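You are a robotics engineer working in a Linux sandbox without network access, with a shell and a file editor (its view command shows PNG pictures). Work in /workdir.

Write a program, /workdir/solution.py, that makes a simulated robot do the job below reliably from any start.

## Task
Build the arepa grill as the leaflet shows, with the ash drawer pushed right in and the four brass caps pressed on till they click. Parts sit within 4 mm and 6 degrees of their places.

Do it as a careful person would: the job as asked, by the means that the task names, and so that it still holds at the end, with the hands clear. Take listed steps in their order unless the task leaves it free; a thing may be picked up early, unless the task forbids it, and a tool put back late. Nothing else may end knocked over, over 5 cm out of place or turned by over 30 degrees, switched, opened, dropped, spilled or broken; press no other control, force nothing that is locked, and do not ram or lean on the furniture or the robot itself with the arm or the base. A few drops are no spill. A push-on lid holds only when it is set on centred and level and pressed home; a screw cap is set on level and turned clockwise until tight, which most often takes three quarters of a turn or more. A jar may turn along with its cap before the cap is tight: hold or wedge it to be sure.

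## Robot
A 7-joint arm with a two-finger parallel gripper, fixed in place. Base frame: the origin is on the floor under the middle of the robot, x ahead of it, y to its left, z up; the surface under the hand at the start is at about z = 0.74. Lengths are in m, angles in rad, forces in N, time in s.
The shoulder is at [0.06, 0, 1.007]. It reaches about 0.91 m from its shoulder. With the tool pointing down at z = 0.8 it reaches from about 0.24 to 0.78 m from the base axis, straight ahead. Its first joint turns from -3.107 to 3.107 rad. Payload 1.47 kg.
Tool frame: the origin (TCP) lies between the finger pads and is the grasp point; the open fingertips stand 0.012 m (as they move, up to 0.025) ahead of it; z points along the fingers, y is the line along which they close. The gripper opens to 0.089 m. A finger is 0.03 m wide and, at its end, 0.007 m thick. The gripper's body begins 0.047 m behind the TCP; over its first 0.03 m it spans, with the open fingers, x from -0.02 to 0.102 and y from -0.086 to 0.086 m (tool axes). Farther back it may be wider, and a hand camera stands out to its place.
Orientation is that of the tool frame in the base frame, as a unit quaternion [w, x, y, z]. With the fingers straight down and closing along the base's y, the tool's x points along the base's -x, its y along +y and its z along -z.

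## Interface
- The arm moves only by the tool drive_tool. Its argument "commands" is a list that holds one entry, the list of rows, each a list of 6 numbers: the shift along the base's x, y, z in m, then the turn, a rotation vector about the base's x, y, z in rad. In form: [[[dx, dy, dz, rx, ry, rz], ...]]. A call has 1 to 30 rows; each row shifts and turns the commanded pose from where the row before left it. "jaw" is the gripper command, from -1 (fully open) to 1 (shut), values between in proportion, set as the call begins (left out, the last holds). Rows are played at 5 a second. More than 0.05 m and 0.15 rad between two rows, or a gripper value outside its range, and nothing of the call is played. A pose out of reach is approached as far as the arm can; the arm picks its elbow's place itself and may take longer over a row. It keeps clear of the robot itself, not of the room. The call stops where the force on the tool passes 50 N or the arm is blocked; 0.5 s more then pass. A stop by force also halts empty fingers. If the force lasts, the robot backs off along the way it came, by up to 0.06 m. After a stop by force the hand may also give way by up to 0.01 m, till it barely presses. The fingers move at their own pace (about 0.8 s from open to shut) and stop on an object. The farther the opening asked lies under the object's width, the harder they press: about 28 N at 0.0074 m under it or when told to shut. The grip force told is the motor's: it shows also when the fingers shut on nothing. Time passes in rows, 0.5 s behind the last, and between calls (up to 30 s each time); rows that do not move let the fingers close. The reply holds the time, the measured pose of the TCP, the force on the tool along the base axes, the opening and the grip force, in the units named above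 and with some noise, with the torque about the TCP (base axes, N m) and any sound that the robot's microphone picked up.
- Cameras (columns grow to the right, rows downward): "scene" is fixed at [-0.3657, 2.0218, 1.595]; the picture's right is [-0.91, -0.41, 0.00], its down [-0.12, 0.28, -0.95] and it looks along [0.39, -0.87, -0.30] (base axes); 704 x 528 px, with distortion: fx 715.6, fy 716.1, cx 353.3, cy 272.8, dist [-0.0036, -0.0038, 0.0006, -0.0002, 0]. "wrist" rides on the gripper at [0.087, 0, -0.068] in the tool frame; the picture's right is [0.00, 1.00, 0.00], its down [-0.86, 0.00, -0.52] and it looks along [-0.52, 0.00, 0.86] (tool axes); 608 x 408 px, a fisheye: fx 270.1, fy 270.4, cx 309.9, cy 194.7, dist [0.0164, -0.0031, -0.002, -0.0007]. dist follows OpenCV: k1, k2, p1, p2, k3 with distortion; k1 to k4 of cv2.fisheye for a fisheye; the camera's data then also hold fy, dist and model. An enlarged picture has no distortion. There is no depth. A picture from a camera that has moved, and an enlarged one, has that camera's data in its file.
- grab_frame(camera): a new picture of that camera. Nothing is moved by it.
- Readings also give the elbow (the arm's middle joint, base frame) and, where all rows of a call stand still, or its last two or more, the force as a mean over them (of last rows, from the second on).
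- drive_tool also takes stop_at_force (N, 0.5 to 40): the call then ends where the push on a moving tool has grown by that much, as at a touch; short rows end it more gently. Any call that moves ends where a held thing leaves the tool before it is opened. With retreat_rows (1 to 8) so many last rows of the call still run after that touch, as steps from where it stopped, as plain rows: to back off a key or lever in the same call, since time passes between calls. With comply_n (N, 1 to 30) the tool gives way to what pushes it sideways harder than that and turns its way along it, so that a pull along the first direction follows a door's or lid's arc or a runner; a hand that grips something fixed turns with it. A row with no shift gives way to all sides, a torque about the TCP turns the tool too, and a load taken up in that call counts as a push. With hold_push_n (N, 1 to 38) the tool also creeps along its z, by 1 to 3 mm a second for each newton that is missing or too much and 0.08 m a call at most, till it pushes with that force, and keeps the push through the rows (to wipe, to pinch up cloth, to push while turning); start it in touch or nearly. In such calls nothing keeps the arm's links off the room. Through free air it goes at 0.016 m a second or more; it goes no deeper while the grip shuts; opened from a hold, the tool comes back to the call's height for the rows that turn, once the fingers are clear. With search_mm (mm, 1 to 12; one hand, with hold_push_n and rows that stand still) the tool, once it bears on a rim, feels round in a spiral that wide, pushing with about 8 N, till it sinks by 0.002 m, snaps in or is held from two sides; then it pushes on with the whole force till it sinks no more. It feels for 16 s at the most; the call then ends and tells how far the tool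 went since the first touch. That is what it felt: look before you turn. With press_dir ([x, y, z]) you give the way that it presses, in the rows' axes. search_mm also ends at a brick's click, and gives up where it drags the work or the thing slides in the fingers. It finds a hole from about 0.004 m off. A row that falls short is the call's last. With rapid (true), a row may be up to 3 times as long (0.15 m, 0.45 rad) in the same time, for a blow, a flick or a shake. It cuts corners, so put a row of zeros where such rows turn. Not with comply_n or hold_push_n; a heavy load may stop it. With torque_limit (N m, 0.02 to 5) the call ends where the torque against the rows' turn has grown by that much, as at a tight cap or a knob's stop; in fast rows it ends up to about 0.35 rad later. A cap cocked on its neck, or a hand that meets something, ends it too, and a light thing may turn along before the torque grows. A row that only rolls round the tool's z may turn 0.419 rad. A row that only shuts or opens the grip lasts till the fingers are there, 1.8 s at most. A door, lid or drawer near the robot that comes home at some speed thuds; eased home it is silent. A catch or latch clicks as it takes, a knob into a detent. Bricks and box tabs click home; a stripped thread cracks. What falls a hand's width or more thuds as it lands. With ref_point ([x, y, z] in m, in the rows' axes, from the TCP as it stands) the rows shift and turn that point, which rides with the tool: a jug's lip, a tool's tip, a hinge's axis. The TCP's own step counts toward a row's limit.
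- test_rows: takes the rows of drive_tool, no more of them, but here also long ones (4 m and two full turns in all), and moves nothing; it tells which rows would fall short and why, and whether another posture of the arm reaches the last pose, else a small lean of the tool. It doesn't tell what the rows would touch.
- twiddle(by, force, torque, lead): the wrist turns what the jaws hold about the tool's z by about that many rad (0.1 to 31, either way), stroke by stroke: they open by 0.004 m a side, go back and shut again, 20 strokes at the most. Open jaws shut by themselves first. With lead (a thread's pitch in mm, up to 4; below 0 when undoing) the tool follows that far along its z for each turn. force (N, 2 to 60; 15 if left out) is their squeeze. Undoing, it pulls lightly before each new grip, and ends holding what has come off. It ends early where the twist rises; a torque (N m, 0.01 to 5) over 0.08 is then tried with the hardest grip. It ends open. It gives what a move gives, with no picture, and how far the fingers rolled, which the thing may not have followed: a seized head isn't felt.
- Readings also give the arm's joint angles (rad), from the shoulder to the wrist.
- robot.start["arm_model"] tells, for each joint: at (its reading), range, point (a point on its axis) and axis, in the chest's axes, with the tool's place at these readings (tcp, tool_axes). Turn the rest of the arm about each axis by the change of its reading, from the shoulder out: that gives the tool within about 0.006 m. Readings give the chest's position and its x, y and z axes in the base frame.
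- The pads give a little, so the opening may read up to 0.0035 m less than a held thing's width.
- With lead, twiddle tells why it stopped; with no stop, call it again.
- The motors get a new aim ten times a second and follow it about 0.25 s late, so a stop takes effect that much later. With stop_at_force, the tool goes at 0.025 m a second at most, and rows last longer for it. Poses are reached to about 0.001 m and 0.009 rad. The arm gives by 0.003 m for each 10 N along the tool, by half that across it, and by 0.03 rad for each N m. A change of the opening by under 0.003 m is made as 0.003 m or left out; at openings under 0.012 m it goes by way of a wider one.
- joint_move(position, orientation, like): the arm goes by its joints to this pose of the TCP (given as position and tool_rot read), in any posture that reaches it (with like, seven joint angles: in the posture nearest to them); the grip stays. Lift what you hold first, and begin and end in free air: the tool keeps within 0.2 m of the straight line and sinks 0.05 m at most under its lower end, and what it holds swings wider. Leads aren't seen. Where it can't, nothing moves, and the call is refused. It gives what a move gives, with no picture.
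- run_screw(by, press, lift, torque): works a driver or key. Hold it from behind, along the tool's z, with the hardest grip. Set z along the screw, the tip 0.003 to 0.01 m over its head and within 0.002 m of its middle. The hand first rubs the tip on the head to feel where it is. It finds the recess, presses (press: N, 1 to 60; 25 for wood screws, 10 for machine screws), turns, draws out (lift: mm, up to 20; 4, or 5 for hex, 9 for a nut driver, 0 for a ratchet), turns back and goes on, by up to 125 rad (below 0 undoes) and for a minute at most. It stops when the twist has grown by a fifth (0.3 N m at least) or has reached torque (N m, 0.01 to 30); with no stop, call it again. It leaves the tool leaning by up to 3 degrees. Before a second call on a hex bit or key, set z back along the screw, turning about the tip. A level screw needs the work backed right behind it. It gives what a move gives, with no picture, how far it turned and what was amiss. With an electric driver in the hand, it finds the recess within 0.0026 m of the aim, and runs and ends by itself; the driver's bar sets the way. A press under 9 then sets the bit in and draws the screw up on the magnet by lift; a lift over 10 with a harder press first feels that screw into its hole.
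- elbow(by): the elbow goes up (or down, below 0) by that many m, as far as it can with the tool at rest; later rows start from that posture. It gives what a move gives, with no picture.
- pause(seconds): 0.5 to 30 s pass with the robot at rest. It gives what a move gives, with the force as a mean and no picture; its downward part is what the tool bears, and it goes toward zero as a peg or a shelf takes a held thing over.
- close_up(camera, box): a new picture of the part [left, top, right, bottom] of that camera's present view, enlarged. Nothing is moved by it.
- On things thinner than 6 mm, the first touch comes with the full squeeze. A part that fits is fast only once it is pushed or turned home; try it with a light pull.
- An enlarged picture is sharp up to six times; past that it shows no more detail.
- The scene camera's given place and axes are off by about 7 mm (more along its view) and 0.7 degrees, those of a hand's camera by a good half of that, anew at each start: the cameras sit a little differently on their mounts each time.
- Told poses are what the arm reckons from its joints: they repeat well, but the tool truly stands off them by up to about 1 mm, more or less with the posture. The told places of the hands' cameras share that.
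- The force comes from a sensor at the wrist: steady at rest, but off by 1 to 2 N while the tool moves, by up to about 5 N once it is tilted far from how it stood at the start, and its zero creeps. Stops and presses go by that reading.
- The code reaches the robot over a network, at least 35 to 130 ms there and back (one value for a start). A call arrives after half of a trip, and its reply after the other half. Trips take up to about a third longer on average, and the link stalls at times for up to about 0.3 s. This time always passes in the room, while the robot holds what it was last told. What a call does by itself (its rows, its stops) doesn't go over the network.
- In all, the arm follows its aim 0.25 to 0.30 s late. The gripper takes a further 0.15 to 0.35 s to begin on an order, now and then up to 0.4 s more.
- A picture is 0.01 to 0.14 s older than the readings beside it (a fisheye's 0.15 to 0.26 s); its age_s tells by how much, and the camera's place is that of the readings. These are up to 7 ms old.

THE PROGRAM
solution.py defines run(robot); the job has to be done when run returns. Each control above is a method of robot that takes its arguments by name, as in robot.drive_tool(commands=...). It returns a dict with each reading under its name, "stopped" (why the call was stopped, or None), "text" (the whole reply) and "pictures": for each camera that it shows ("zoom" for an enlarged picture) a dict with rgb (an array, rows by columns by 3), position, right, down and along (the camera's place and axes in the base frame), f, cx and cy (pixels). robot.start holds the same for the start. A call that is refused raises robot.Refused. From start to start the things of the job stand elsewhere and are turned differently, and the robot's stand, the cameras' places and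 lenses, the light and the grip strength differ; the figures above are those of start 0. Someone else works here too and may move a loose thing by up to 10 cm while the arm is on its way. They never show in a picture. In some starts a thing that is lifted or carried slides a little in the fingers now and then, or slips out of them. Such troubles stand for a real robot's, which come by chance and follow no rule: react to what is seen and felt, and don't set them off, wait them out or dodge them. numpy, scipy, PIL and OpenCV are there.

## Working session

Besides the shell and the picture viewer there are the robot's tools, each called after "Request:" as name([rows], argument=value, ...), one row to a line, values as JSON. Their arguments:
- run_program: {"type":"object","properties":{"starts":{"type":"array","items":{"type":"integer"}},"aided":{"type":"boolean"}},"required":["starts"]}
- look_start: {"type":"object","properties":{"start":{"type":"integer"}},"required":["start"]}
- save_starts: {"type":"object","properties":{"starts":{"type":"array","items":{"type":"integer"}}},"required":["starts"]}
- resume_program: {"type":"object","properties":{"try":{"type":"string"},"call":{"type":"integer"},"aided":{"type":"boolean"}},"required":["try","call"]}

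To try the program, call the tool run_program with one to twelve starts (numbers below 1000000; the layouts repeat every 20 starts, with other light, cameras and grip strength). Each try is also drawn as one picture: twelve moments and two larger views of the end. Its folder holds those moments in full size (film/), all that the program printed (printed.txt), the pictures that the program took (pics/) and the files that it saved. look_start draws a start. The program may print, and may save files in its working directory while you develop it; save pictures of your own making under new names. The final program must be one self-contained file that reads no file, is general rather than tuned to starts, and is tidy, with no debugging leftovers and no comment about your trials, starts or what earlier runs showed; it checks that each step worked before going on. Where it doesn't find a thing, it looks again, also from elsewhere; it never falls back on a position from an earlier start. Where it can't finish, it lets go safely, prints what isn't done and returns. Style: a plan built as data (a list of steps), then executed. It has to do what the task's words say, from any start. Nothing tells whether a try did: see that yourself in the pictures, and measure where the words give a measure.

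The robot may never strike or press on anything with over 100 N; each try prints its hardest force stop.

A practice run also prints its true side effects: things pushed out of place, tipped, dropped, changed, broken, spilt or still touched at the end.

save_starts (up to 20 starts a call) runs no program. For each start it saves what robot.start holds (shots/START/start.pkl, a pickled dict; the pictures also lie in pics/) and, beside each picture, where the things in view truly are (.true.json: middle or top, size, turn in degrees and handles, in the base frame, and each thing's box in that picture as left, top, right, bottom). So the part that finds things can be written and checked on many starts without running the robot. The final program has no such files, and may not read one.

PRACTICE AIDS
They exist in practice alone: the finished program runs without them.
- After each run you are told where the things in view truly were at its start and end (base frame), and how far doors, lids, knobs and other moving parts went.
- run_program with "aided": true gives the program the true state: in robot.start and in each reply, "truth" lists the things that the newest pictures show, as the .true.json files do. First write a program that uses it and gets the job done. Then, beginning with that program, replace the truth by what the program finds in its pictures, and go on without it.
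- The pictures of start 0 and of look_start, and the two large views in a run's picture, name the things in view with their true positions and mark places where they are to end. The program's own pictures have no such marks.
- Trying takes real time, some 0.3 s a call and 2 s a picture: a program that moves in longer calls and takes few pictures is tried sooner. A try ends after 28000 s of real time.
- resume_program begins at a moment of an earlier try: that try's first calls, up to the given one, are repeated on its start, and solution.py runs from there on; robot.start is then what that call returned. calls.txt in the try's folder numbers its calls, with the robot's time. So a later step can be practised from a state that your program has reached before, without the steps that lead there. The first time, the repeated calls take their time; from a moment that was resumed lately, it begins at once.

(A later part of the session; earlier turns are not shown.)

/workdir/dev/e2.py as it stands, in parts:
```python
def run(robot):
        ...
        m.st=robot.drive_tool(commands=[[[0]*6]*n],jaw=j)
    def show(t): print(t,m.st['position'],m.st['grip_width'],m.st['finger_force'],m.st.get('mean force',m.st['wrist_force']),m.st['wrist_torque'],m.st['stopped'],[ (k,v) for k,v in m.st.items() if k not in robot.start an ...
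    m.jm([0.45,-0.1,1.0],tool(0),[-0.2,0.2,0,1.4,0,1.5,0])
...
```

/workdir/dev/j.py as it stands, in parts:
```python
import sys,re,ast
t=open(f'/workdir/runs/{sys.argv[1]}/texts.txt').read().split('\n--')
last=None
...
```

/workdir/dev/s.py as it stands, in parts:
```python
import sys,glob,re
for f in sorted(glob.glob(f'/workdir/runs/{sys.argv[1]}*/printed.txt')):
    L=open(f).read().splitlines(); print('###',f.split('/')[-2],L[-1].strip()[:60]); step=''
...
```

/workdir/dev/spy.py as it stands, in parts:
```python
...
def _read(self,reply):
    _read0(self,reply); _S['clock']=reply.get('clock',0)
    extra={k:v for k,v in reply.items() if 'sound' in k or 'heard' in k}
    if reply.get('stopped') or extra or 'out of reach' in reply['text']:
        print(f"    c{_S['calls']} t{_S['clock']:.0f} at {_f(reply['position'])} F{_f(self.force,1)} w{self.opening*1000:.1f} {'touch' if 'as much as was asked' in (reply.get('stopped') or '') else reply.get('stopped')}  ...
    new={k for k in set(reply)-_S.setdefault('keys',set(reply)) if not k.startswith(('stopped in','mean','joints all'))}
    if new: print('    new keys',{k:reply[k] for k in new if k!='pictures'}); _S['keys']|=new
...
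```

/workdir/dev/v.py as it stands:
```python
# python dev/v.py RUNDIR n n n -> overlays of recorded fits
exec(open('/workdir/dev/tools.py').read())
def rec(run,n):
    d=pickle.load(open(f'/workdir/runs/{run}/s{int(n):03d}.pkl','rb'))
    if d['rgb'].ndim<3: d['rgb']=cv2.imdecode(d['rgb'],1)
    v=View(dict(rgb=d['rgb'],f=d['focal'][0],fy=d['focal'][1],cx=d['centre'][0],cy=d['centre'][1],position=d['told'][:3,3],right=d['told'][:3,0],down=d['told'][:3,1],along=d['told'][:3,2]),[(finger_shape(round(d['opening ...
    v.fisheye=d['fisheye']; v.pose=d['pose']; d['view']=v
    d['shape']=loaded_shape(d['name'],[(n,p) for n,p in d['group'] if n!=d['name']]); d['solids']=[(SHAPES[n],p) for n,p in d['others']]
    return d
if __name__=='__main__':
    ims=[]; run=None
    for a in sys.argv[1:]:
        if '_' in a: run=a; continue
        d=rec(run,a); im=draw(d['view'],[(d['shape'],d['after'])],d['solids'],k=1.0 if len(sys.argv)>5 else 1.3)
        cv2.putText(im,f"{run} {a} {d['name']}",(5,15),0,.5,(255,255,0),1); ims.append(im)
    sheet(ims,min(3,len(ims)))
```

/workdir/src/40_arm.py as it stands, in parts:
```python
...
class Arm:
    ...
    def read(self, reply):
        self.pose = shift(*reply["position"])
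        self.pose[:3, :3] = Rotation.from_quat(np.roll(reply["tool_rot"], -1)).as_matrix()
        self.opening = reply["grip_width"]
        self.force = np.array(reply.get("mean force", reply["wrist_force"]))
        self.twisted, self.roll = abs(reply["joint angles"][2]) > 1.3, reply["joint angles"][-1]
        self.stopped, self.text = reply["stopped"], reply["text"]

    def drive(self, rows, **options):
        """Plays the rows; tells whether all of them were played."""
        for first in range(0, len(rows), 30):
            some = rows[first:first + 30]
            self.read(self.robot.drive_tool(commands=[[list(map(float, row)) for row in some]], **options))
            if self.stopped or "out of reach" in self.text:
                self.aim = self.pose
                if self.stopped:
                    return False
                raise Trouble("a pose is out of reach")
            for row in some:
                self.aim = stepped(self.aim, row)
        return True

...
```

```bash
cd /workdir; cat > dev/tx.py <<'E'
# python dev/tx.py RUN from to -> compact call texts
import sys,re,numpy as np
from scipy.spatial.transform import Rotation as R
T=open(f'/workdir/runs/{sys.argv[1]}/texts.txt').read().split('\n--')
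for b in T:
    L=b.lstrip('-').splitlines(); n=int(L[0].split()[0])
    if int(sys.argv[2])<=n<=int(sys.argv[3]):
        d=dict(l.split(': ',1) for l in L[1:] if ': ' in l)
        if 'drive' not in L[0]: print(L[0][:60]); continue
        q=eval(d['tool_rot']); M=R.from_quat(q[1:]+q[:1]).as_matrix()
        print(L[0].replace('drive_tool ',''),'t',d['clock'],(np.array(eval(d['position']))*1000).round(1),'yaw %.1f z'%np.degrees(np.arctan2(M[0,1],-M[1,1])),M[:,2].round(3),'F',d['wrist_force'],'T',d['wrist_torque'],'w',d['grip_width'],d['finger_force'],*[k+' '+v[:50] for k,v in d.items() if k.startswith(('stopped','heard','out of'))], 'J '+d['joint angles'] if len(sys.argv)>4 else '')
E
python dev/tx.py 014_start29 45 56; python dev/tx.py 014_start29 72 80;  python dev/tx.py 014_start29 142 149; python dev/tx.py 014_start29 163 171
```

```text
45 close_up {'camera': 'wrist', 'box': [111, 28, 449, 364]}
46 {} t 97.4 [718.1  31.6 831.1] yaw 55.9 z [ 0.    -0.004 -1.   ] F [-0.2, 0.1, 0.2] T [-0.01, -0.04, 0.0] w 0.0697 0.0 
47 {} t 98.6 [717.4  32.5 829.9] yaw 56.4 z [-0.001  0.006 -1.   ] F [-0.2, -0.2, 0.2] T [0.02, -0.04, 0.0] w 0.0697 0.0 
48 {} t 99.8 [718.3  31.7 830.9] yaw 56.0 z [-0.002  0.008 -1.   ] F [-0.2, 0.2, 0.2] T [-0.03, -0.04, 0.0] w 0.0697 0.1 
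49 {'stop_at_force': 8} t 102.8 [716.8  32.  771.5] yaw 56.5 z [ 0.001 -0.006 -1.   ] F [-0.1, 0.1, 0.2] T [0.0, -0.04, 0.0] w 0.0697 0.0 
50 {'stop_at_force': 35} t 104.3 [717.7  32.5 771.9] yaw 42.8 z [ 0.003 -0.003 -1.   ] F [4.2, 0.8, -1.4] T [0.03, -0.08, 0.3] w 0.0699 1.0 
51 {'stop_at_force': 35} t 110.9 [636. -35. 772.] yaw -17.9 z [-0.004 -0.001 -1.   ] F [0.1, 0.1, 0.1] T [-0.01, 0.0, 0.0] w 0.0705 0.1 
52 {'stop_at_force': 35} t 117.5 [552.7 -53.6 774.2] yaw -82.8 z [-0.002  0.001 -1.   ] F [1.9, -1.9, 3.1] T [-0.01, 0.08, 0.06] w 0.0723 0.2 
53 {'stop_at_force': 35} t 118.7 [552.4 -53.5 774.2] yaw -82.8 z [-0.002  0.001 -1.   ] F [2.2, -2.0, 3.0] T [0.0, 0.08, 0.06] w 0.0723 0.1 
54 {'stop_at_force': 15} t 120.3 [551.5 -51.3 773.3] yaw -68.6 z [-0.012  0.001 -1.   ] F [-0.3, 1.0, 4.2] T [-0.02, 0.09, -0.05] w 0.0728 1.1 
55 {'jaw': -0.8198198198198199} t 122.0 [551.5 -51.2 774.2] yaw -68.6 z [-0.012  0.001 -1.   ] F [0.3, 0.5, 2.9] T [-0.01, 0.07, -0.02] w 0.0832 0.9 
56 {} t 124.0 [551.3 -51.8 829.8] yaw -68.7 z [-0.01 -0.   -1.  ] F [-0.2, 0.1, 0.1] T [-0.01, -0.03, 0.0] w 0.0811 0.1 
72 close_up {'camera': 'wrist', 'box': [111, 27, 450, 363]}
73 {} t 150.9 [698.3   7.8 830.8] yaw 40.4 z [ 0.006  0.    -1.   ] F [-0.1, -0.1, 0.1] T [0.0, -0.03, -0.01] w 0.0699 0.1 
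74 {'stop_at_force': 8} t 153.9 [698.7   7.2 771.3] yaw 40.5 z [-0.002 -0.005 -1.   ] F [-0.2, 0.0, 0.2] T [0.0, -0.03, 0.0] w 0.0699 0.0 
75 {'stop_at_force': 35} t 155.4 [699.    6.9 771.7] yaw 27.1 z [-0.003 -0.005 -1.   ] F [0.6, -1.7, -0.2] T [-0.06, -0.04, 0.36] w 0.0705 1.5 
76 {'stop_at_force': 35} t 162.0 [622.2 -50.5 771.9] yaw -33.5 z [ 0.001  0.004 -1.   ] F [-0.2, 0.0, 0.3] T [0.01, -0.04, 0.0] w 0.0705 0.1 
77 {'stop_at_force': 35} t 168.0 [555.6 -55.6 771.7] yaw -83.0 z [ 0.004  0.002 -1.   ] F [0.3, -0.8, 0.1] T [0.03, -0.05, 0.03] w 0.0699 0.0 
78 {'stop_at_force': 15} t 169.6 [555.1 -55.1 772.2] yaw -69.2 z [ 0.001  0.002 -1.   ] F [-0.3, 0.0, 0.4] T [0.01, -0.06, 0.0] w 0.0699 0.1 
79 {'jaw': -0.7545045045045045} t 170.8 [555.2 -55.1 772.4] yaw -69.2 z [ 0.001  0.002 -1.   ] F [-0.4, 0.0, 0.4] T [0.0, -0.07, 0.0] w 0.078 0.1 
80 {} t 172.8 [555.4 -54.5 829.9] yaw -69.2 z [ 0.001  0.002 -1.   ] F [-0.2, 0.0, 0.1] T [0.0, -0.04, 0.0] w 0.0785 0.1 
142 close_up {'camera': 'wrist', 'box': [111, 28, 449, 363]}
143 {} t 292.5 [657.6 -32.  830.5] yaw 11.6 z [-0.     0.002 -1.   ] F [-0.2, 0.0, 0.1] T [0.03, -0.04, 0.0] w 0.0697 0.0 
144 {'stop_at_force': 8} t 295.5 [657.7 -32.3 772.5] yaw 11.6 z [-0.002  0.002 -1.   ] F [-0.3, 0.0, 0.4] T [0.02, -0.05, 0.0] w 0.0697 0.0 
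145 {'stop_at_force': 35} t 297.1 [657.8 -33.  773.6] yaw -1.7 z [ 0.004 -0.006 -1.   ] F [1.3, 0.0, 0.5] T [-0.05, -0.03, 0.28] w 0.0699 0.5 
146 {'stop_at_force': 35} t 304.2 [582.2 -61.5 773. ] yaw -59.8 z [-0.003  0.002 -1.   ] F [-3.3, 1.1, 0.5] T [0.05, -0.09, 1.42] w 0.0697 10.4 
147 {'stop_at_force': 35} t 305.8 [575.8 -61.4 775.2] yaw -64.1 z [-0.004  0.    -1.   ] F [0.6, 0.0, 0.5] T [-0.02, 0.0, 0.87] w 0.0707 1.5 stopped in row 3 the held thing left the tool; the commanded pose i 
148 {'stop_at_force': 15} t 307.4 [575.5 -61.3 774.9] yaw -51.2 z [-0.003 -0.001 -1.   ] F [-0.1, 0.1, 0.3] T [0.0, -0.03, 0.01] w 0.0699 0.0 
149 {'jaw': -0.7545045045045045} t 308.6 [575.8 -61.1 773.9] yaw -51.3 z [-0.004 -0.    -1.   ] F [-0.2, -0.1, 0.2] T [0.03, -0.03, 0.01] w 0.078 0.0 
163 close_up {'camera': 'wrist', 'box': [111, 22, 449, 360]}
164 {} t 333.1 [645.6  15.4 831. ] yaw 39.6 z [ 0.002  0.007 -1.   ] F [-0.4, 0.4, 0.0] T [-0.05, -0.07, 0.0] w 0.0699 0.0 
165 {} t 334.4 [646.3  15.9 829.6] yaw 39.6 z [-0.003 -0.003 -1.   ] F [-0.3, 0.0, -0.1] T [0.01, -0.05, 0.0] w 0.0699 0.1 
166 {} t 335.6 [646.4  16.2 831.1] yaw 39.6 z [-0.003 -0.003 -1.   ] F [-0.2, 0.1, -0.1] T [-0.01, -0.04, -0.01] w 0.0699 0.0 
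167 {'stop_at_force': 8} t 338.6 [646.   15.7 771.4] yaw 39.5 z [ 0.002  0.005 -1.   ] F [-0.4, 0.2, 0.1] T [-0.02, -0.07, 0.01] w 0.0699 0.0 
168 {'stop_at_force': 35} t 340.2 [645.8  15.  771.6] yaw 25.1 z [ 0.005  0.003 -1.   ] F [1.2, -0.9, -0.1] T [0.01, -0.06, 0.05] w 0.0699 0.7 
169 {'stop_at_force': 35} t 345.6 [641.2  -5.9 772.6] yaw 7.1 z [ 0.006  0.    -1.   ] F [-0.4, 0.0, 1.0] T [0.16, -0.04, 1.04] w 0.0684 8.5 
170 {'stop_at_force': 15} t 347.2 [640.8  -6.7 771.5] yaw 19.3 z [ 0.004  0.001 -1.   ] F [-0.1, -0.1, 0.0] T [0.02, -0.04, 0.0] w 0.0705 0.0 
171 {'jaw': -0.7680180180180176} t 348.4 [640.9  -6.7 771.5] yaw 19.2 z [ 0.004 -0.001 -1.   ] F [-0.3, 0.1, 0.1] T [0.0, -0.05, 0.0] w 0.0785 0.0 
```

```bash
cd /workdir; cat > dev/dr.py <<'E'
# python dev/dr.py PREFIX -> table of base drags
import sys,glob,re,numpy as np
from scipy.spatial.transform import Rotation as R
for run in sorted(glob.glob(f'/workdir/runs/{sys.argv[1]}*')):
    try: L=open(run+'/printed.txt').read().splitlines(); T={int(b.lstrip('-').split()[0]):b for b in open(run+'/texts.txt').read().split('\n--')}
    except: continue
    for i,l in enumerate(L):
        m=re.match(r'  drag (\S+) (\d+) from \[(\S+) (\S+)\] (\S+) to \[(\S+) (\S+)\] (\S+)',l)
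        if not m or (m[1]=='0' and len(sys.argv)<3): continue
        s,n,x,y,a,X,Y,A=map(float,m.groups())
        B=[k for k in L[i+1:] if re.match(r'  s\d+ c\d+ base',k)]
        if len(B)<2: continue
        c=int(B[0].split()[1][1:]); out=[]; rib=''
        for k in range(c+1,c+12):
            if k not in T: break
            h=T[k].splitlines(); d=dict(z.split(': ',1) for z in h[1:] if ': ' in z)
            if "'stop_at_force': 35" in h[0]:
                p=np.array(eval(d['position']))*1e3
                if not rib: q=(complex(*p[:2])-complex(x,y))*np.exp(-1j*np.radians(a)); rib='stop' if q.imag>50 and abs(q.real)<50 else 'rail+' if q.real>0 else 'rail-'
                out.append(f"z{p[2]:.1f} T{eval(d['wrist_torque'])[2]:.1f} w{float(d['grip_width'])*1e3:.0f}")
        v=complex(X-x,Y-y)*np.exp(-1j*np.radians(a))
        print(run[-11:],f"{s:+.0f} {rib} turn {(A-a)*s%360:.0f} go({v.real:.0f},{v.imag:.0f})",' | '.join(out),'FAIL' if 'UNSEEN' in B[1] else B[1].split(' d')[1].split(' vs')[0].replace(' 0.0][0.0 0.0',''))
E
python dev/dr.py 01[234]
```

```text
012_start13 +1 rail- turn 80 go(66,5) z773.1 T-0.1 w80 | z772.0 T-1.2 w68 | z773.0 T-1.1 w67 [-0.7 15.4 5.9]
/012_start2 -1 rail- turn 170 go(10,30) z773.0 T0.0 w79 | z772.0 T0.5 w74 | z773.3 T1.2 w70 | z773.2 T1.1 w68 [-1.7 -17.1 -5.2]
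/012_start2 -1 rail- turn 30 go(0,-30) z772.9 T0.0 w80 | z774.2 T1.5 w70 [0.4 6.8 -4.5]
/012_start2 +1 rail+ turn 35 go(14,-32) z772.8 T0.0 w80 | z773.4 T-1.4 w68 [-1.5 6.3 5.4]
/012_start4 +1 stop turn 20 go(13,-21) z771.5 T-1.0 w71 | z772.4 T-1.2 w69 [1.7 -0.2 3.6]
/012_start8 +1 rail- turn 90 go(-24,53) z773.1 T-1.3 w69 | z773.1 T-1.2 w69 | z774.6 T-1.6 w73 [1.9 -14.1 4.2]
013_start24 +1 rail+ turn 19 go(8,-21) z771.6 T-0.3 w70 | z772.4 T-0.3 w71 [-0.7 12.7 0.5]
013_start28 +1 rail- turn 95 go(-31,43) z772.7 T-0.2 w71 | z772.4 T-1.3 w68 | z772.7 T-1.3 w68 [0.5 -16.3 1.2]
014_start21 -1 stop turn 175 go(14,38) z772.2 T0.0 w70 | z772.8 T1.6 w68 | z773.1 T1.4 w68 | z772.3 T1.2 w68 [-12.2 -0.6 0.3]
014_start21 -1 rail+ turn 5 go(6,3) z771.2 T0.2 w70 | z771.8 T1.1 w68 [-0.6 2.3 -1.4]
014_start23 +1 stop turn 90 go(25,-7) z771.7 T-0.0 w70 | z771.3 T-1.5 w68 | z772.0 T-1.4 w68 [-4.0 -0.1 -0.4]
014_start25 +1 rail+ turn 104 go(-60,4) z773.3 T-0.1 w71 | z773.5 T-0.8 w70 | z774.2 T-0.0 w70 [0.6 -13.6 1.1]
014_start25 +1 stop turn 39 go(-10,22) z772.7 T-0.1 w70 | z773.8 T-0.3 w71 [4.0 -1.1 -1.4]
014_start26 +1 stop turn 65 go(-14,21) z773.2 T-0.0 w70 | z773.6 T-1.4 w70 | z773.4 T-1.0 w70 [6.3 0.2 -1.0]
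014_start27 +1 stop turn 59 go(40,-30) z772.4 T-0.1 w71 | z774.9 T-0.0 w71 | z774.3 T-0.0 w72 FAIL
014_start27 +1 stop turn 50 go(13,-22) z772.3 T0.0 w70 | z773.2 T-0.8 w70 | z773.2 T-0.7 w70 [-0.7 -0.3 -1.6]
014_start29 -1 rail+ turn 125 go(-56,24) z771.9 T0.3 w70 | z772.0 T0.0 w70 | z774.2 T0.1 w72 | z774.2 T0.1 w72 FAIL
014_start29 -1 rail+ turn 109 go(-35,9) z771.7 T0.4 w70 | z771.9 T0.0 w70 | z771.7 T0.0 w70 FAIL
014_start29 -1 rail+ turn 95 go(-28,8) z773.1 T0.4 w70 | z772.7 T-0.0 w70 | z772.5 T-0.0 w70 FAIL
014_start29 -1 rail+ turn 84 go(-20,7) z773.0 T0.4 w71 | z772.7 T0.0 w70 | z772.6 T0.0 w70 FAIL
014_start29 -1 rail+ turn 79 go(-9,6) z773.6 T0.3 w70 | z773.0 T1.4 w70 | z775.2 T0.9 w71 [-0.8 1.3 -0.3]
014_start29 -1 stop turn 19 go(-0,0) z771.6 T0.1 w70 | z772.6 T1.0 w68 [-0.1 -1.3 0.5]
014_start30 +1 rail- turn 270 go(-22,-48) z773.3 T-0.2 w70 | z775.1 T-1.3 w68 | z774.0 T-1.5 w69 | z774.0 T-1.6 w65 | z772.6 T-0.9 w70 [0.9 2.3 0.3]
014_start30 +1 rail- turn 50 go(-29,37) z773.1 T-0.3 w70 | z772.6 T-1.2 w68 | z772.6 T-1.2 w68 [0.8 -13.3 1.3]
014_start31 -1 rail+ turn 120 go(-29,16) z772.9 T0.1 w70 | z773.2 T1.2 w70 | z773.3 T1.2 w69 | z773.3 T1.3 w69 [0.9 9.2 -0.7]
014_start33 +1 rail- turn 120 go(44,10) z773.5 T-0.2 w71 | z773.0 T-1.2 w68 | z774.6 T-0.5 w70 | z774.6 T-0.5 w70 [-0.0 13.7 0.9]
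014_start35 +1 rail+ turn 60 go(40,-4) z772.3 T-0.3 w71 | z773.0 T-1.4 w72 | z774.4 T-0.9 w62 [0.1 -0.6 3.8]
014_start35 +1 rail- turn 5 go(-3,-6) z773.2 T-0.3 w70 | z773.9 T-1.3 w69 [-0.2 4.6 1.8]
014_start38 +1 rail+ turn 185 go(34,84) z772.9 T-0.6 w71 | z774.0 T-1.3 w68 | z778.6 T-0.1 w71 | z773.2 T-0.5 w71 FAIL
014_start38 +1 stop turn 70 go(57,-41) z774.2 T0.0 w70 | z776.0 T-0.1 w72 | z775.8 T-0.7 w71 [-14.6 -0.3 -0.9]
```

```bash
cd /workdir; grep -h " holder sup" runs/014*/printed.txt | cut -c1-90; python dev/v.py 014_start25 4 5 014_start26 4 014_start38 4 5 014_start30 4
```

```text
  s4 c35 holder sup 0.76/363 d[-1.8 -1.1 0.0][0.0 0.0 0.1]
  s4 c35 holder sup 0.79/368 d[-7.8 -1.1 0.0][0.0 0.0 0.2]
  s4 c35 holder sup 0.37>0.27/370 UNSEEN d[3.6 -8.3 0.0][0.0 0.0 -0.0]
  s5 c38 holder sup 0.72/368 d[-1.0 0.1 0.0][0.0 0.0 -0.1]
  s4 c33 holder sup 0.40>0.40/368 UNSEEN d[-0.7 -4.5 0.0][0.0 0.0 0.0]
  s5 c36 holder sup 0.76/369 d[-1.3 -0.1 0.0][0.0 0.0 -0.0]
  s4 c35 holder sup 0.75/376 d[0.2 -1.9 0.0][0.0 0.0 -0.2]
  s4 c35 holder sup 0.78/375 d[-1.2 -1.2 0.0][0.0 0.0 -0.1]
  s4 c35 holder sup 0.74/361 d[-1.6 -0.7 0.0][0.0 0.0 -0.0]
  s4 c35 holder sup 0.73/375 d[-0.7 0.8 0.0][0.0 0.0 0.2]
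  s4 c33 holder sup 0.77/363 d[-1.2 -0.5 0.0][0.0 0.0 0.2]
  s4 c60 holder sup 0.75/374 d[-1.2 -0.7 0.0][0.0 0.0 -0.1]
  s4 c33 holder sup 0.24>0.36/350 UNSEEN d[19.4 17.3 0.0][0.0 0.0 0.3]
  s5 c38 holder sup 0.76/375 d[-0.4 -1.0 0.0][0.0 0.0 0.0]
```

View /workdir/pics/m.png

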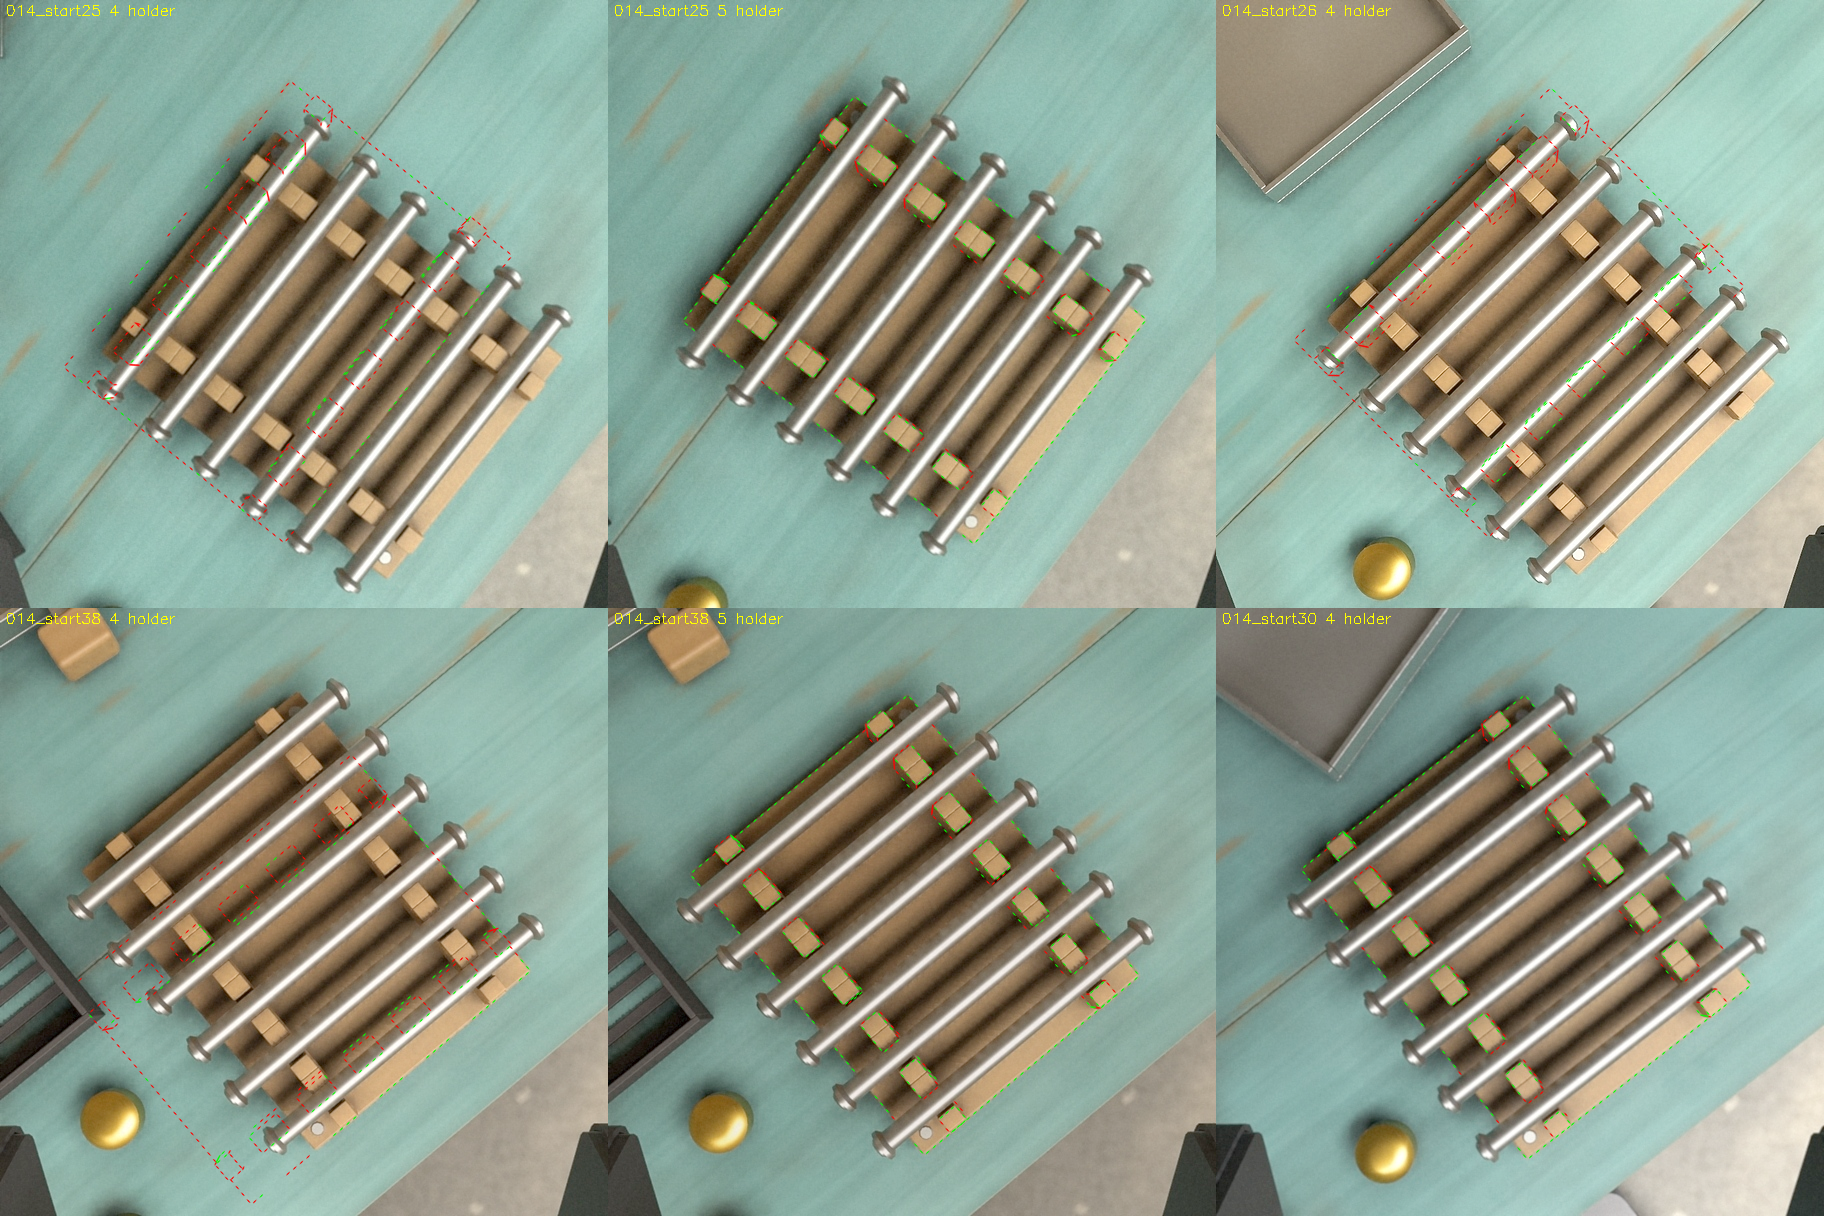

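```bash
cd /workdir; python dev/tx.py 014_start23 234 243 j | cut -c1-330 | sed 's/ F \[.*w 0/ w 0/'; grep -A1 -h "^out of reach" runs/014_start23/texts.txt | grep ^out | cut -c1-250; awk '/^== drawer/{p=1} /^== grate/{p=0} p' runs/014_start23/printed.txt | cut -c1-150 | head -12; awk '/^== bar 1/{p=1} /^== bar 3/{p=0} p' runs/014_start30/printed.txt | cut -c1-150; awk '/^== base/{p=1} /^== post 1/{p=0} p' runs/014_start31/printed.txt | cut -c1-150 | grep -E "cap|^base|let go"
```

```text
234 {} t 471.1 [ 651.8 -373.6  933.3] yaw 20.3 z [ 0.698  0.26  -0.668] w 0.026 0.1 J [-0.988, 0.621, 0.339, 1.536, 0.826, 0.766, -1.644]
235 {'jaw': -1.0} t 475.4 [ 652.9 -392.9  960.1] yaw -33.4 z [ 0.428 -0.284 -0.858] w 0.0888 0.1 J [-0.321, 0.515, -0.314, 1.606, 0.279, 0.515, -0.178]
236 close_up {'camera': 'wrist', 'box': [202, 63, 389, 253]}
237 {} t 476.9 [ 652.9 -392.9  960. ] yaw -33.4 z [ 0.428 -0.284 -0.858] w 0.0888 0.1 J [-0.321, 0.515, -0.314, 1.606, 0.279, 0.515, -0.178]
238 {'jaw': -0.12612612612612617} t 480.8 [ 635.6 -427.1  940.2] yaw -94.6 z [-0.012 -0.128 -0.992] w 0.05 0.1 out of reach, approached as far as the arm can row 13 (row 13: the arm is stretched; short by 0.0 J [-0.511, 1.126, -0.415, 0.424, 0.265, 1.552, 0.97]
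239 {'jaw': -0.12612612612612617} t 482.5 [ 623.8 -426.   938.5] yaw -103.2 z [-0.013 -0.061 -0.998] w 0.05 0.1 out of reach, approached as far as the arm can row 4 (row 4: the arm is stretched; short by 0.005 J [-0.545, 1.14, -0.419, 0.389, 0.325, 1.613, 1.098]
240 {'jaw': -0.12612612612612617} t 484.8 [ 614.4 -427.   936.9] yaw -114.5 z [ 0.006  0.009 -1.   ] w 0.05 0.1 out of reach, approached as far as the arm can row 4 (row 4: the arm is stretched; short by 0.003 J [-0.597, 1.122, -0.305, 0.407, 0.284, 1.632, 1.283]
241 {'jaw': -0.12612612612612617} t 489.5 [ 618.1 -464.3  826.2] yaw -159.2 z [ 0.285  0.109 -0.952] w 0.05 0.0 J [-0.703, 0.99, -0.126, 1.004, 0.447, 1.056, 1.81]
242 close_up {'camera': 'wrist', 'box': [198, 163, 415, 290]
243 {} t 491.0 [ 619.9 -465.   826.4] yaw -159.3 z [ 0.295  0.112 -0.949] w 0.05 0.2 J [-0.709, 0.997, -0.122, 0.995, 0.452, 1.056, 1.806]
out of reach, approached as far as the arm can: row 13 (row 13: the arm is stretched; short by 0.004 m and 0.087 rad)
out of reach, approached as far as the arm can: row 4 (row 4: the arm is stretched; short by 0.005 m and 0.105 rad)
out of reach, approached as far as the arm can: row 4 (row 4: the arm is stretched; short by 0.003 m and 0.052 rad)
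== drawer 1 of 1 c220 t441 cpu40 real996 rss271
  take drawer [803.7 -429.3 739.6] cost 2.1 lean 48 strain 0 stretch 0.626 roll -18
  s60 c223 drawer sup 0.89/398 d[0.1 0.2 -0.1][0.0 0.0 -0.0] vs truth [-0.2 0.5 -0.0] yaw 0.1 tilt 0
    c231 t466 at [692.4 -358.9 772.3] F[0.7 0.3 -0.9] w2.7 touch  
  let go at [439.3 -22.3 0.8] F[0.7 0.3 -0.9] w2.7
  s61 c236 drawer sup 0.84/520 d[0.2 0.9 0.0][0.0 0.0 0.4] vs truth [-1.1 1.1 0.1] yaw 0.6 tilt 0
  take drawer [710.9 -429.9 739.6] cost 0.6 lean 18 strain 0 stretch 0.624 roll 117
    c238 t481 at [635.6 -427.1 940.2] F[0.2 -0.2 0.1] w50.0 None  OUT OF REACH
    new keys {'out of reach, approached as far as the arm can': 'row 13 (row 13: the arm is stretched; short by 0.004 m and 0.087 rad)'}
drawer 1 of 1: a pose is out of reach
== drawer 1 of 1 c238 t481 cpu41 real1058 rss271
  take drawer [710.9 -429.9 739.6] cost 0.6 lean 18 strain 0 stretch 0.624 roll 117
== bar 1 of 6 c305 t621 cpu45 real1321 rss272
  take bar [397.6 -318.2 765.3] cost 0.0 lean 0 strain 0 stretch 0.389 roll 47
  s80 c308 bar sup 0.76/188 d[1.3 -0.4 -0.0][0.0 0.0 0.1] vs truth [-0.0 -0.6 0.3] yaw 0.1 tilt 11
  s81 c316 bar (held) sup 0.80>0.80>0.74/109 d[0.6 0.4 -0.5][-0.1 -0.0 -0.1] vs truth [0.4 -0.4 0.2] yaw 0.1 tilt 11 slid [0.1 0.1 -0.3]
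  s82 c316 base sup 0.56>0.56/926 d[-0.3 0.3 0.0][0.0 0.0 -0.2] vs truth [-0.0 0.3 4.3] yaw 0.4 tilt 0
    c319 t648 at [560.7 140.0 881.9] F[0.9 0.6 -0.1] w9.6 touch  
  let go at [-74.3 1.1 123.1] F[0.9 0.6 -0.1] w9.6
  s83 c322 bar sup 0.77/190 d[-0.2 -0.3 0.1][0.0 0.0 -0.3] vs truth [0.6 -0.9 0.4] yaw 0.1 tilt 11
== bar 2 of 6 c322 t652 cpu48 real1385 rss272
  take bar [425.6 -318.2 765.3] cost 0.0 lean 0 strain 0 stretch 0.409 roll 49
  s84 c324 bar sup 0.72>0.80/188 d[1.5 -0.2 -0.9][1.1 -0.0 0.0] vs truth [0.2 -0.4 -0.6] yaw -0.0 tilt 11
    c326 t661 at [427.7 -319.1 787.4] F[0.3 0.6 0.5] w19.9 touch  
bar 2 of 6: the fingers met something
== bar 2 of 6 c327 t663 cpu48 real1403 rss272
  take bar [427.2 -318.4 764.4] cost 0.0 lean 0 strain 0 stretch 0.414 roll 49
  s85 c329 bar sup 0.83/187 d[-0.1 -0.4 -0.3][-0.0 0.0 -0.0] vs truth [0.0 -0.8 -0.9] yaw -0.0 tilt 11
    c333 t672 at [428.0 -319.2 787.4] F[0.2 0.4 0.7] w19.9 touch  
bar 2 of 6: the fingers met something
== bar 2 of 6 c334 t674 cpu48 real1423 rss272
  take bar [427.0 -318.8 764.1] cost 0.0 lean 0 strain 0 stretch 0.414 roll 49
  s86 c336 bar sup 0.81/189 d[0.0 0.2 0.1][-0.0 -0.0 -0.0] vs truth [0.1 -0.6 -0.8] yaw -0.1 tilt 11
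  s87 c344 bar (held) sup 0.73>0.72>0.72/109 d[-0.4 0.6 0.0][-0.2 0.3 -0.0] vs truth [0.5 -0.7 -1.1] yaw 0.4 tilt 10 slid [-1.0 0.1 -1.1]
  s88 c344 base sup 0.55>0.55/1181 d[0.3 -0.0 0.0][0.0 0.0 0.0] vs truth [-0.1 -0.1 4.3] yaw 0.4 tilt 0
  let go at [-45.3 1.6 121.8] F[-1.4 -0.8 7.7] w9.6
  s89 c351 bar sup 0.68>0.68/192 d[0.7 -1.2 -0.0][0.0 0.0 -0.2] vs truth [0.1 -0.7 0.3] yaw 0.2 tilt 11
  s7 c39 cap sup 0.90/25 d[-0.3 -1.0 0.0][0.0 0.0 0.4]
  s8 c40 cap sup 0.96/28 d[-3.5 -2.6 0.0][0.0 0.0 -3.3]
  let go at [-167.7 -187.4 0.5] F[-0.5 0.3 0.2] w11.5
  take cap [421.5 -112.6 740.0] cost 0.0 lean 0 strain 0 stretch 0.303 roll 16
  s11 c59 cap sup 0.93/156 d[0.1 1.1 1.1][0.0 0.0 0.0]
base: the fingers did not close on the part
  s14 c71 cap sup 0.92/32 d[-0.1 -0.2 0.0][0.0 0.0 0.6]
  s15 c72 cap sup 0.00>0.00/0 UNSEEN d[1.3 -15.4 0.0][0.0 0.0 -0.4]
  s16 c74 cap sup 0.22>0.27/81 UNSEEN d[-5.4 -2.0 0.0][0.0 0.0 1.2]
  s17 c77 cap sup 0.89/81 d[-0.1 2.5 0.0][0.0 0.0 -0.9]
  take cap [417.4 -12.5 740.0] cost 0.0 lean 0 strain 0 stretch 0.282 roll -1
  s18 c80 cap sup 0.95/184 d[0.8 0.1 1.2][0.0 0.0 0.0]
  let go at [-105.2 217.9 1.2] F[-0.4 0.1 1.3] w27.6
  s19 c93 cap sup 0.93/81 d[0.1 -0.8 0.0][0.0 0.0 0.9]
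  s23 c110 cap sup 0.95/66 d[0.1 0.4 0.0][0.0 0.0 -0.5]
  s24 c111 cap sup 0.95/63 d[-0.6 -1.5 0.0][0.0 0.0 0.8]
  s25 c112 cap sup 0.00>0.00/0 UNSEEN d[0.0 0.0 0.0][0.0 0.0 0.0]
  s26 c114 cap sup 0.82/78 d[-3.4 1.1 0.0][0.0 0.0 -0.9]
```

```bash
cd /workdir; python dev/tx.py 014_start30 309 312 j | cut -c1-330; python dev/tx.py 014_start30 323 340 j | cut -c1-330; grep -B3 "met something" runs/014_start31/printed.txt | cut -c1-150; python dev/v.py 014_start30 84 85
```

```text
309 {} t 628.8 [ 399.3 -318.1  842.2] yaw -90.2 z [-0.    -0.003 -1.   ] F [0.4, 0.4, -0.5] T [-0.05, 0.03, -0.02] w 0.0204 0.1 J [-0.246, 0.187, -0.513, 2.231, 0.133, 0.752, 0.724]
310 {} t 630.0 [ 399.3 -318.2  842.2] yaw -89.6 z [-0.001  0.007 -1.   ] F [0.6, 0.3, -0.4] T [-0.03, 0.07, -0.02] w 0.0204 0.1 J [-0.251, 0.192, -0.511, 2.222, 0.14, 0.763, 0.709]
311 {} t 631.3 [ 398.8 -319.4  842.5] yaw -89.6 z [ 0.    -0.003 -1.   ] F [0.7, 0.3, -0.4] T [-0.03, 0.09, -0.01] w 0.0204 0.1 J [-0.25, 0.187, -0.513, 2.229, 0.133, 0.752, 0.71]
312 {'stop_at_force': 8} t 634.3 [ 398.2 -318.2  783.8] yaw -90.2 z [-0.    -0.003 -1.   ] F [0.2, 0.3, -0.4] T [-0.04, 0.08, -0.01] w 0.0204 0.0 J [-0.288, 0.325, -0.461, 2.26, 0.251, 0.604, 0.639]
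323 {'jaw': 0.5495495495495495} t 655.9 [ 425.8 -318.4  841.6] yaw -89.8 z [ 0. -0. -1.] F [0.6, 0.5, -0.4] T [-0.05, 0.08, -0.01] w 0.0199 0.0 J [-0.271, 0.246, -0.459, 2.152, 0.154, 0.775, 0.742]
324 close_up {'camera': 'wrist', 'box': [271, 55, 361, 295]}
325 {} t 657.5 [ 427.3 -319.9  841.9] yaw -89.8 z [ 0.003  0.02  -1.   ] F [0.6, 0.5, -0.6] T [-0.07, 0.06, -0.01] w 0.0199 0.0 J [-0.284, 0.258, -0.452, 2.131, 0.18, 0.796, 0.717]
326 {'stop_at_force': 8} t 660.7 [ 427.7 -319.1  787.4] yaw -90.3 z [ 0.001  0.018 -1.   ] F [0.3, 0.6, 0.5] T [-0.05, 0.06, -0.01] w 0.0199 0.2 stopped in row 12 the force on the tool changed by as much as was as J [-0.314, 0.377, -0.41, 2.157, 0.267, 0.667, 0.665]
327 {} t 662.6 [ 426.2 -319.7  841.1] yaw -89.8 z [ 0.001  0.018 -1.   ] F [0.6, 0.3, -0.6] T [-0.04, 0.07, -0.01] w 0.0199 0.1 J [-0.283, 0.258, -0.454, 2.135, 0.18, 0.794, 0.716]
328 {'jaw': 0.5495495495495495} t 665.1 [ 427.3 -319.3  841.9] yaw -89.8 z [-0.006  0.02  -1.   ] F [0.6, 0.4, -0.4] T [-0.05, 0.06, -0.01] w 0.0199 0.0 J [-0.281, 0.262, -0.456, 2.126, 0.176, 0.805, 0.721]
329 close_up {'camera': 'wrist', 'box': [270, 53, 360, 293]}
330 {} t 666.5 [ 427.2 -320.3  841. ] yaw -90.4 z [-0.001  0.013 -1.   ] F [0.6, 0.3, -0.5] T [-0.05, 0.07, -0.02] w 0.0199 0.1 J [-0.278, 0.26, -0.457, 2.131, 0.173, 0.791, 0.733]
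331 {} t 667.8 [ 426.7 -320.7  840.9] yaw -89.8 z [ 0.003  0.023 -1.   ] F [0.7, 0.5, -0.5] T [-0.08, 0.08, 0.0] w 0.0199 0.0 J [-0.288, 0.262, -0.452, 2.129, 0.187, 0.798, 0.707]
332 {} t 669.0 [ 426.7 -320.8  840.9] yaw -89.8 z [ 0.003  0.023 -1.   ] F [0.6, 0.5, -0.6] T [-0.07, 0.06, 0.0] w 0.0199 0.1 J [-0.288, 0.262, -0.454, 2.129, 0.188, 0.798, 0.709]
333 {'stop_at_force': 8} t 672.4 [ 428.  -319.2  787.4] yaw -90.3 z [ 0.     0.011 -1.   ] F [0.2, 0.4, 0.7] T [-0.04, 0.04, -0.02] w 0.0199 0.1 stopped in row 12 the force on the tool changed by as much as was as J [-0.307, 0.377, -0.414, 2.157, 0.26, 0.661, 0.674]
334 {} t 674.3 [ 425.7 -319.6  841. ] yaw -89.8 z [-0.004  0.021 -1.   ] F [0.7, 0.3, -0.5] T [-0.03, 0.09, -0.01] w 0.0199 0.0 J [-0.281, 0.26, -0.457, 2.131, 0.176, 0.801, 0.719]
335 {'jaw': 0.5495495495495495} t 676.8 [ 427.8 -320.2  840.4] yaw -89.9 z [-0.     0.017 -1.   ] F [0.7, 0.3, -0.4] T [-0.03, 0.07, 0.0] w 0.0199 0.0 J [-0.279, 0.264, -0.457, 2.128, 0.18, 0.796, 0.719]
336 close_up {'camera': 'wrist', 'box': [272, 55, 362, 295]}
337 {} t 678.2 [ 426.5 -320.7  841.7] yaw -90.0 z [ 0.     0.017 -1.   ] F [0.8, 0.5, -0.5] T [-0.06, 0.1, -0.01] w 0.0199 0.1 J [-0.281, 0.26, -0.457, 2.129, 0.178, 0.798, 0.719]
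338 {} t 679.5 [ 427.2 -319.6  841.6] yaw -90.5 z [ 0.     0.017 -1.   ] F [0.7, 0.3, -0.4] T [-0.03, 0.08, 0.0] w 0.0199 0.0 J [-0.278, 0.258, -0.459, 2.131, 0.178, 0.796, 0.73]
339 {} t 680.7 [ 427.8 -320.5  840.6] yaw -90.0 z [ 0.     0.017 -1.   ] F [0.7, 0.3, -0.3] T [-0.04, 0.08, 0.0] w 0.0199 0.0 J [-0.279, 0.264, -0.457, 2.129, 0.18, 0.796, 0.719]
340 {'stop_at_force': 8} t 683.7 [ 426.1 -319.1  782.8] yaw -90.0 z [-0.001  0.027 -1.   ] F [0.7, 0.3, -0.4] T [-0.04, 0.11, -0.01] w 0.0199 0.0 J [-0.318, 0.387, -0.408, 2.154, 0.276, 0.667, 0.649]
  take bar [425.6 -368.5 765.0] cost 0.0 lean 0 strain 0 stretch 0.444 roll 44
  s79 c315 bar sup 0.78/190 d[1.5 0.1 -0.0][0.0 0.0 0.0] vs truth [0.2 -0.4 -0.0] yaw 0.4 tilt 11
    c317 t631 at [428.1 -369.3 787.2] F[0.2 0.3 3.3] w20.1 touch  
bar 2 of 6: the fingers met something
```

View /workdir/pics/m.png

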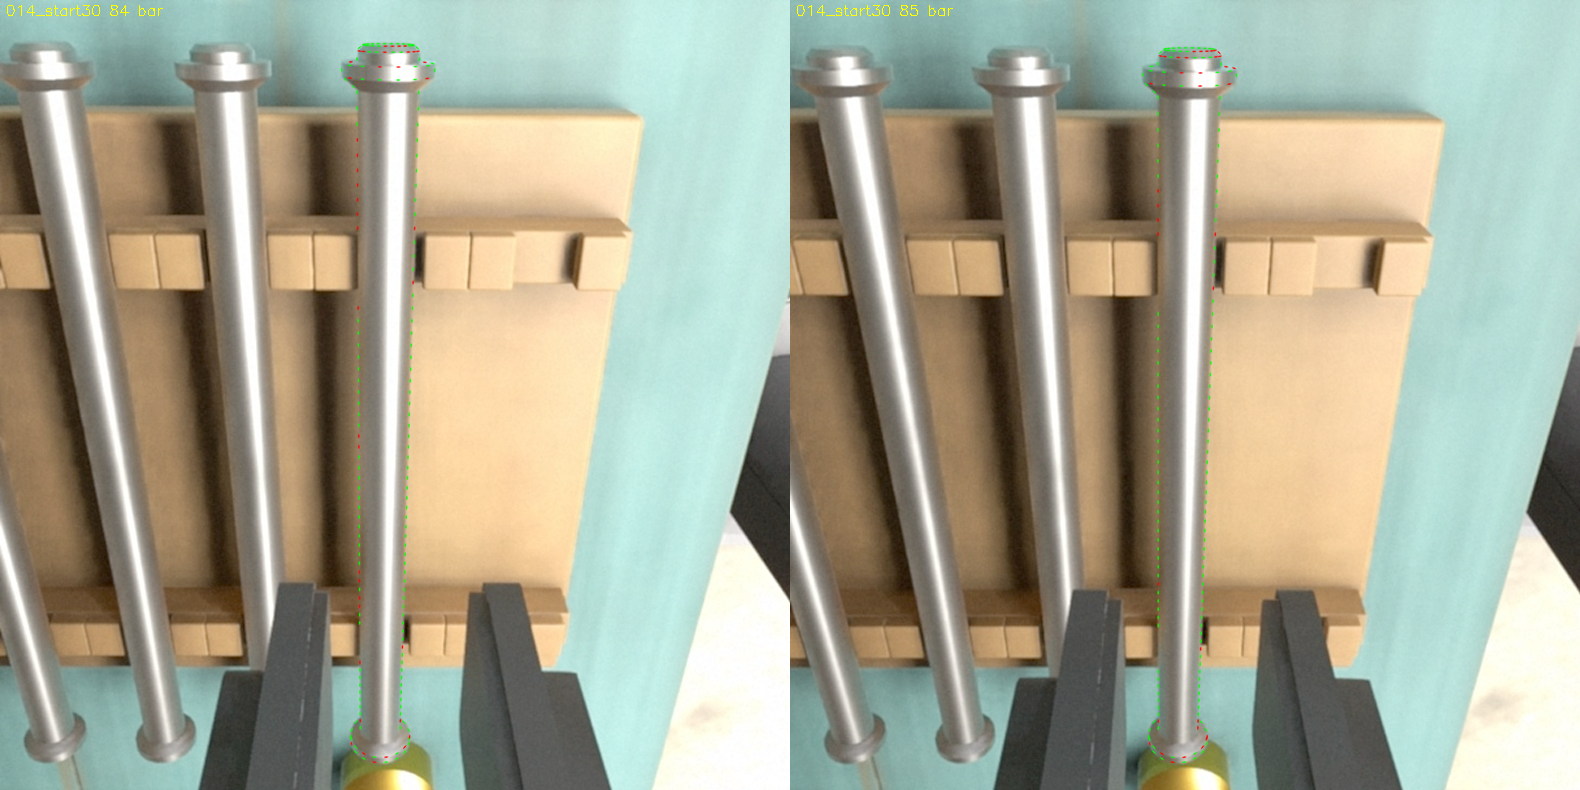

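```bash
cd /workdir; grep -E "rack sup|end panel sup|side panel sup" runs/014_start30/printed.txt | cut -c1-60; python dev/v.py 014_start30 1 51 55 59
```

```text
  s1 c29 rack sup 0.67>0.67/960 d[-1.0 -1.6 0.0][0.0 0.0 -0.
  s47 c183 side panel sup 0.81/142 d[1.2 -1.0 1.0][-0.9 0.2 
  s50 c196 side panel sup 0.61>0.61/150 d[-1.3 0.1 0.2][0.1 
  s51 c198 side panel sup 0.81/149 d[-0.6 -1.3 0.2][-1.2 0.1
  s54 c210 side panel sup 0.66>0.66/152 d[0.3 -0.2 0.0][-0.2
  s55 c212 end panel sup 0.87/183 d[-0.3 2.5 0.2][1.3 0.0 -0
  s58 c225 end panel sup 0.97/182 d[-0.4 -0.5 1.3][-0.2 0.5 
  s59 c227 end panel sup 0.91/187 d[-2.0 -2.2 1.0][-1.1 0.0 
  s62 c240 end panel sup 0.95/183 d[-0.8 -0.5 1.4][-0.2 0.6 
```

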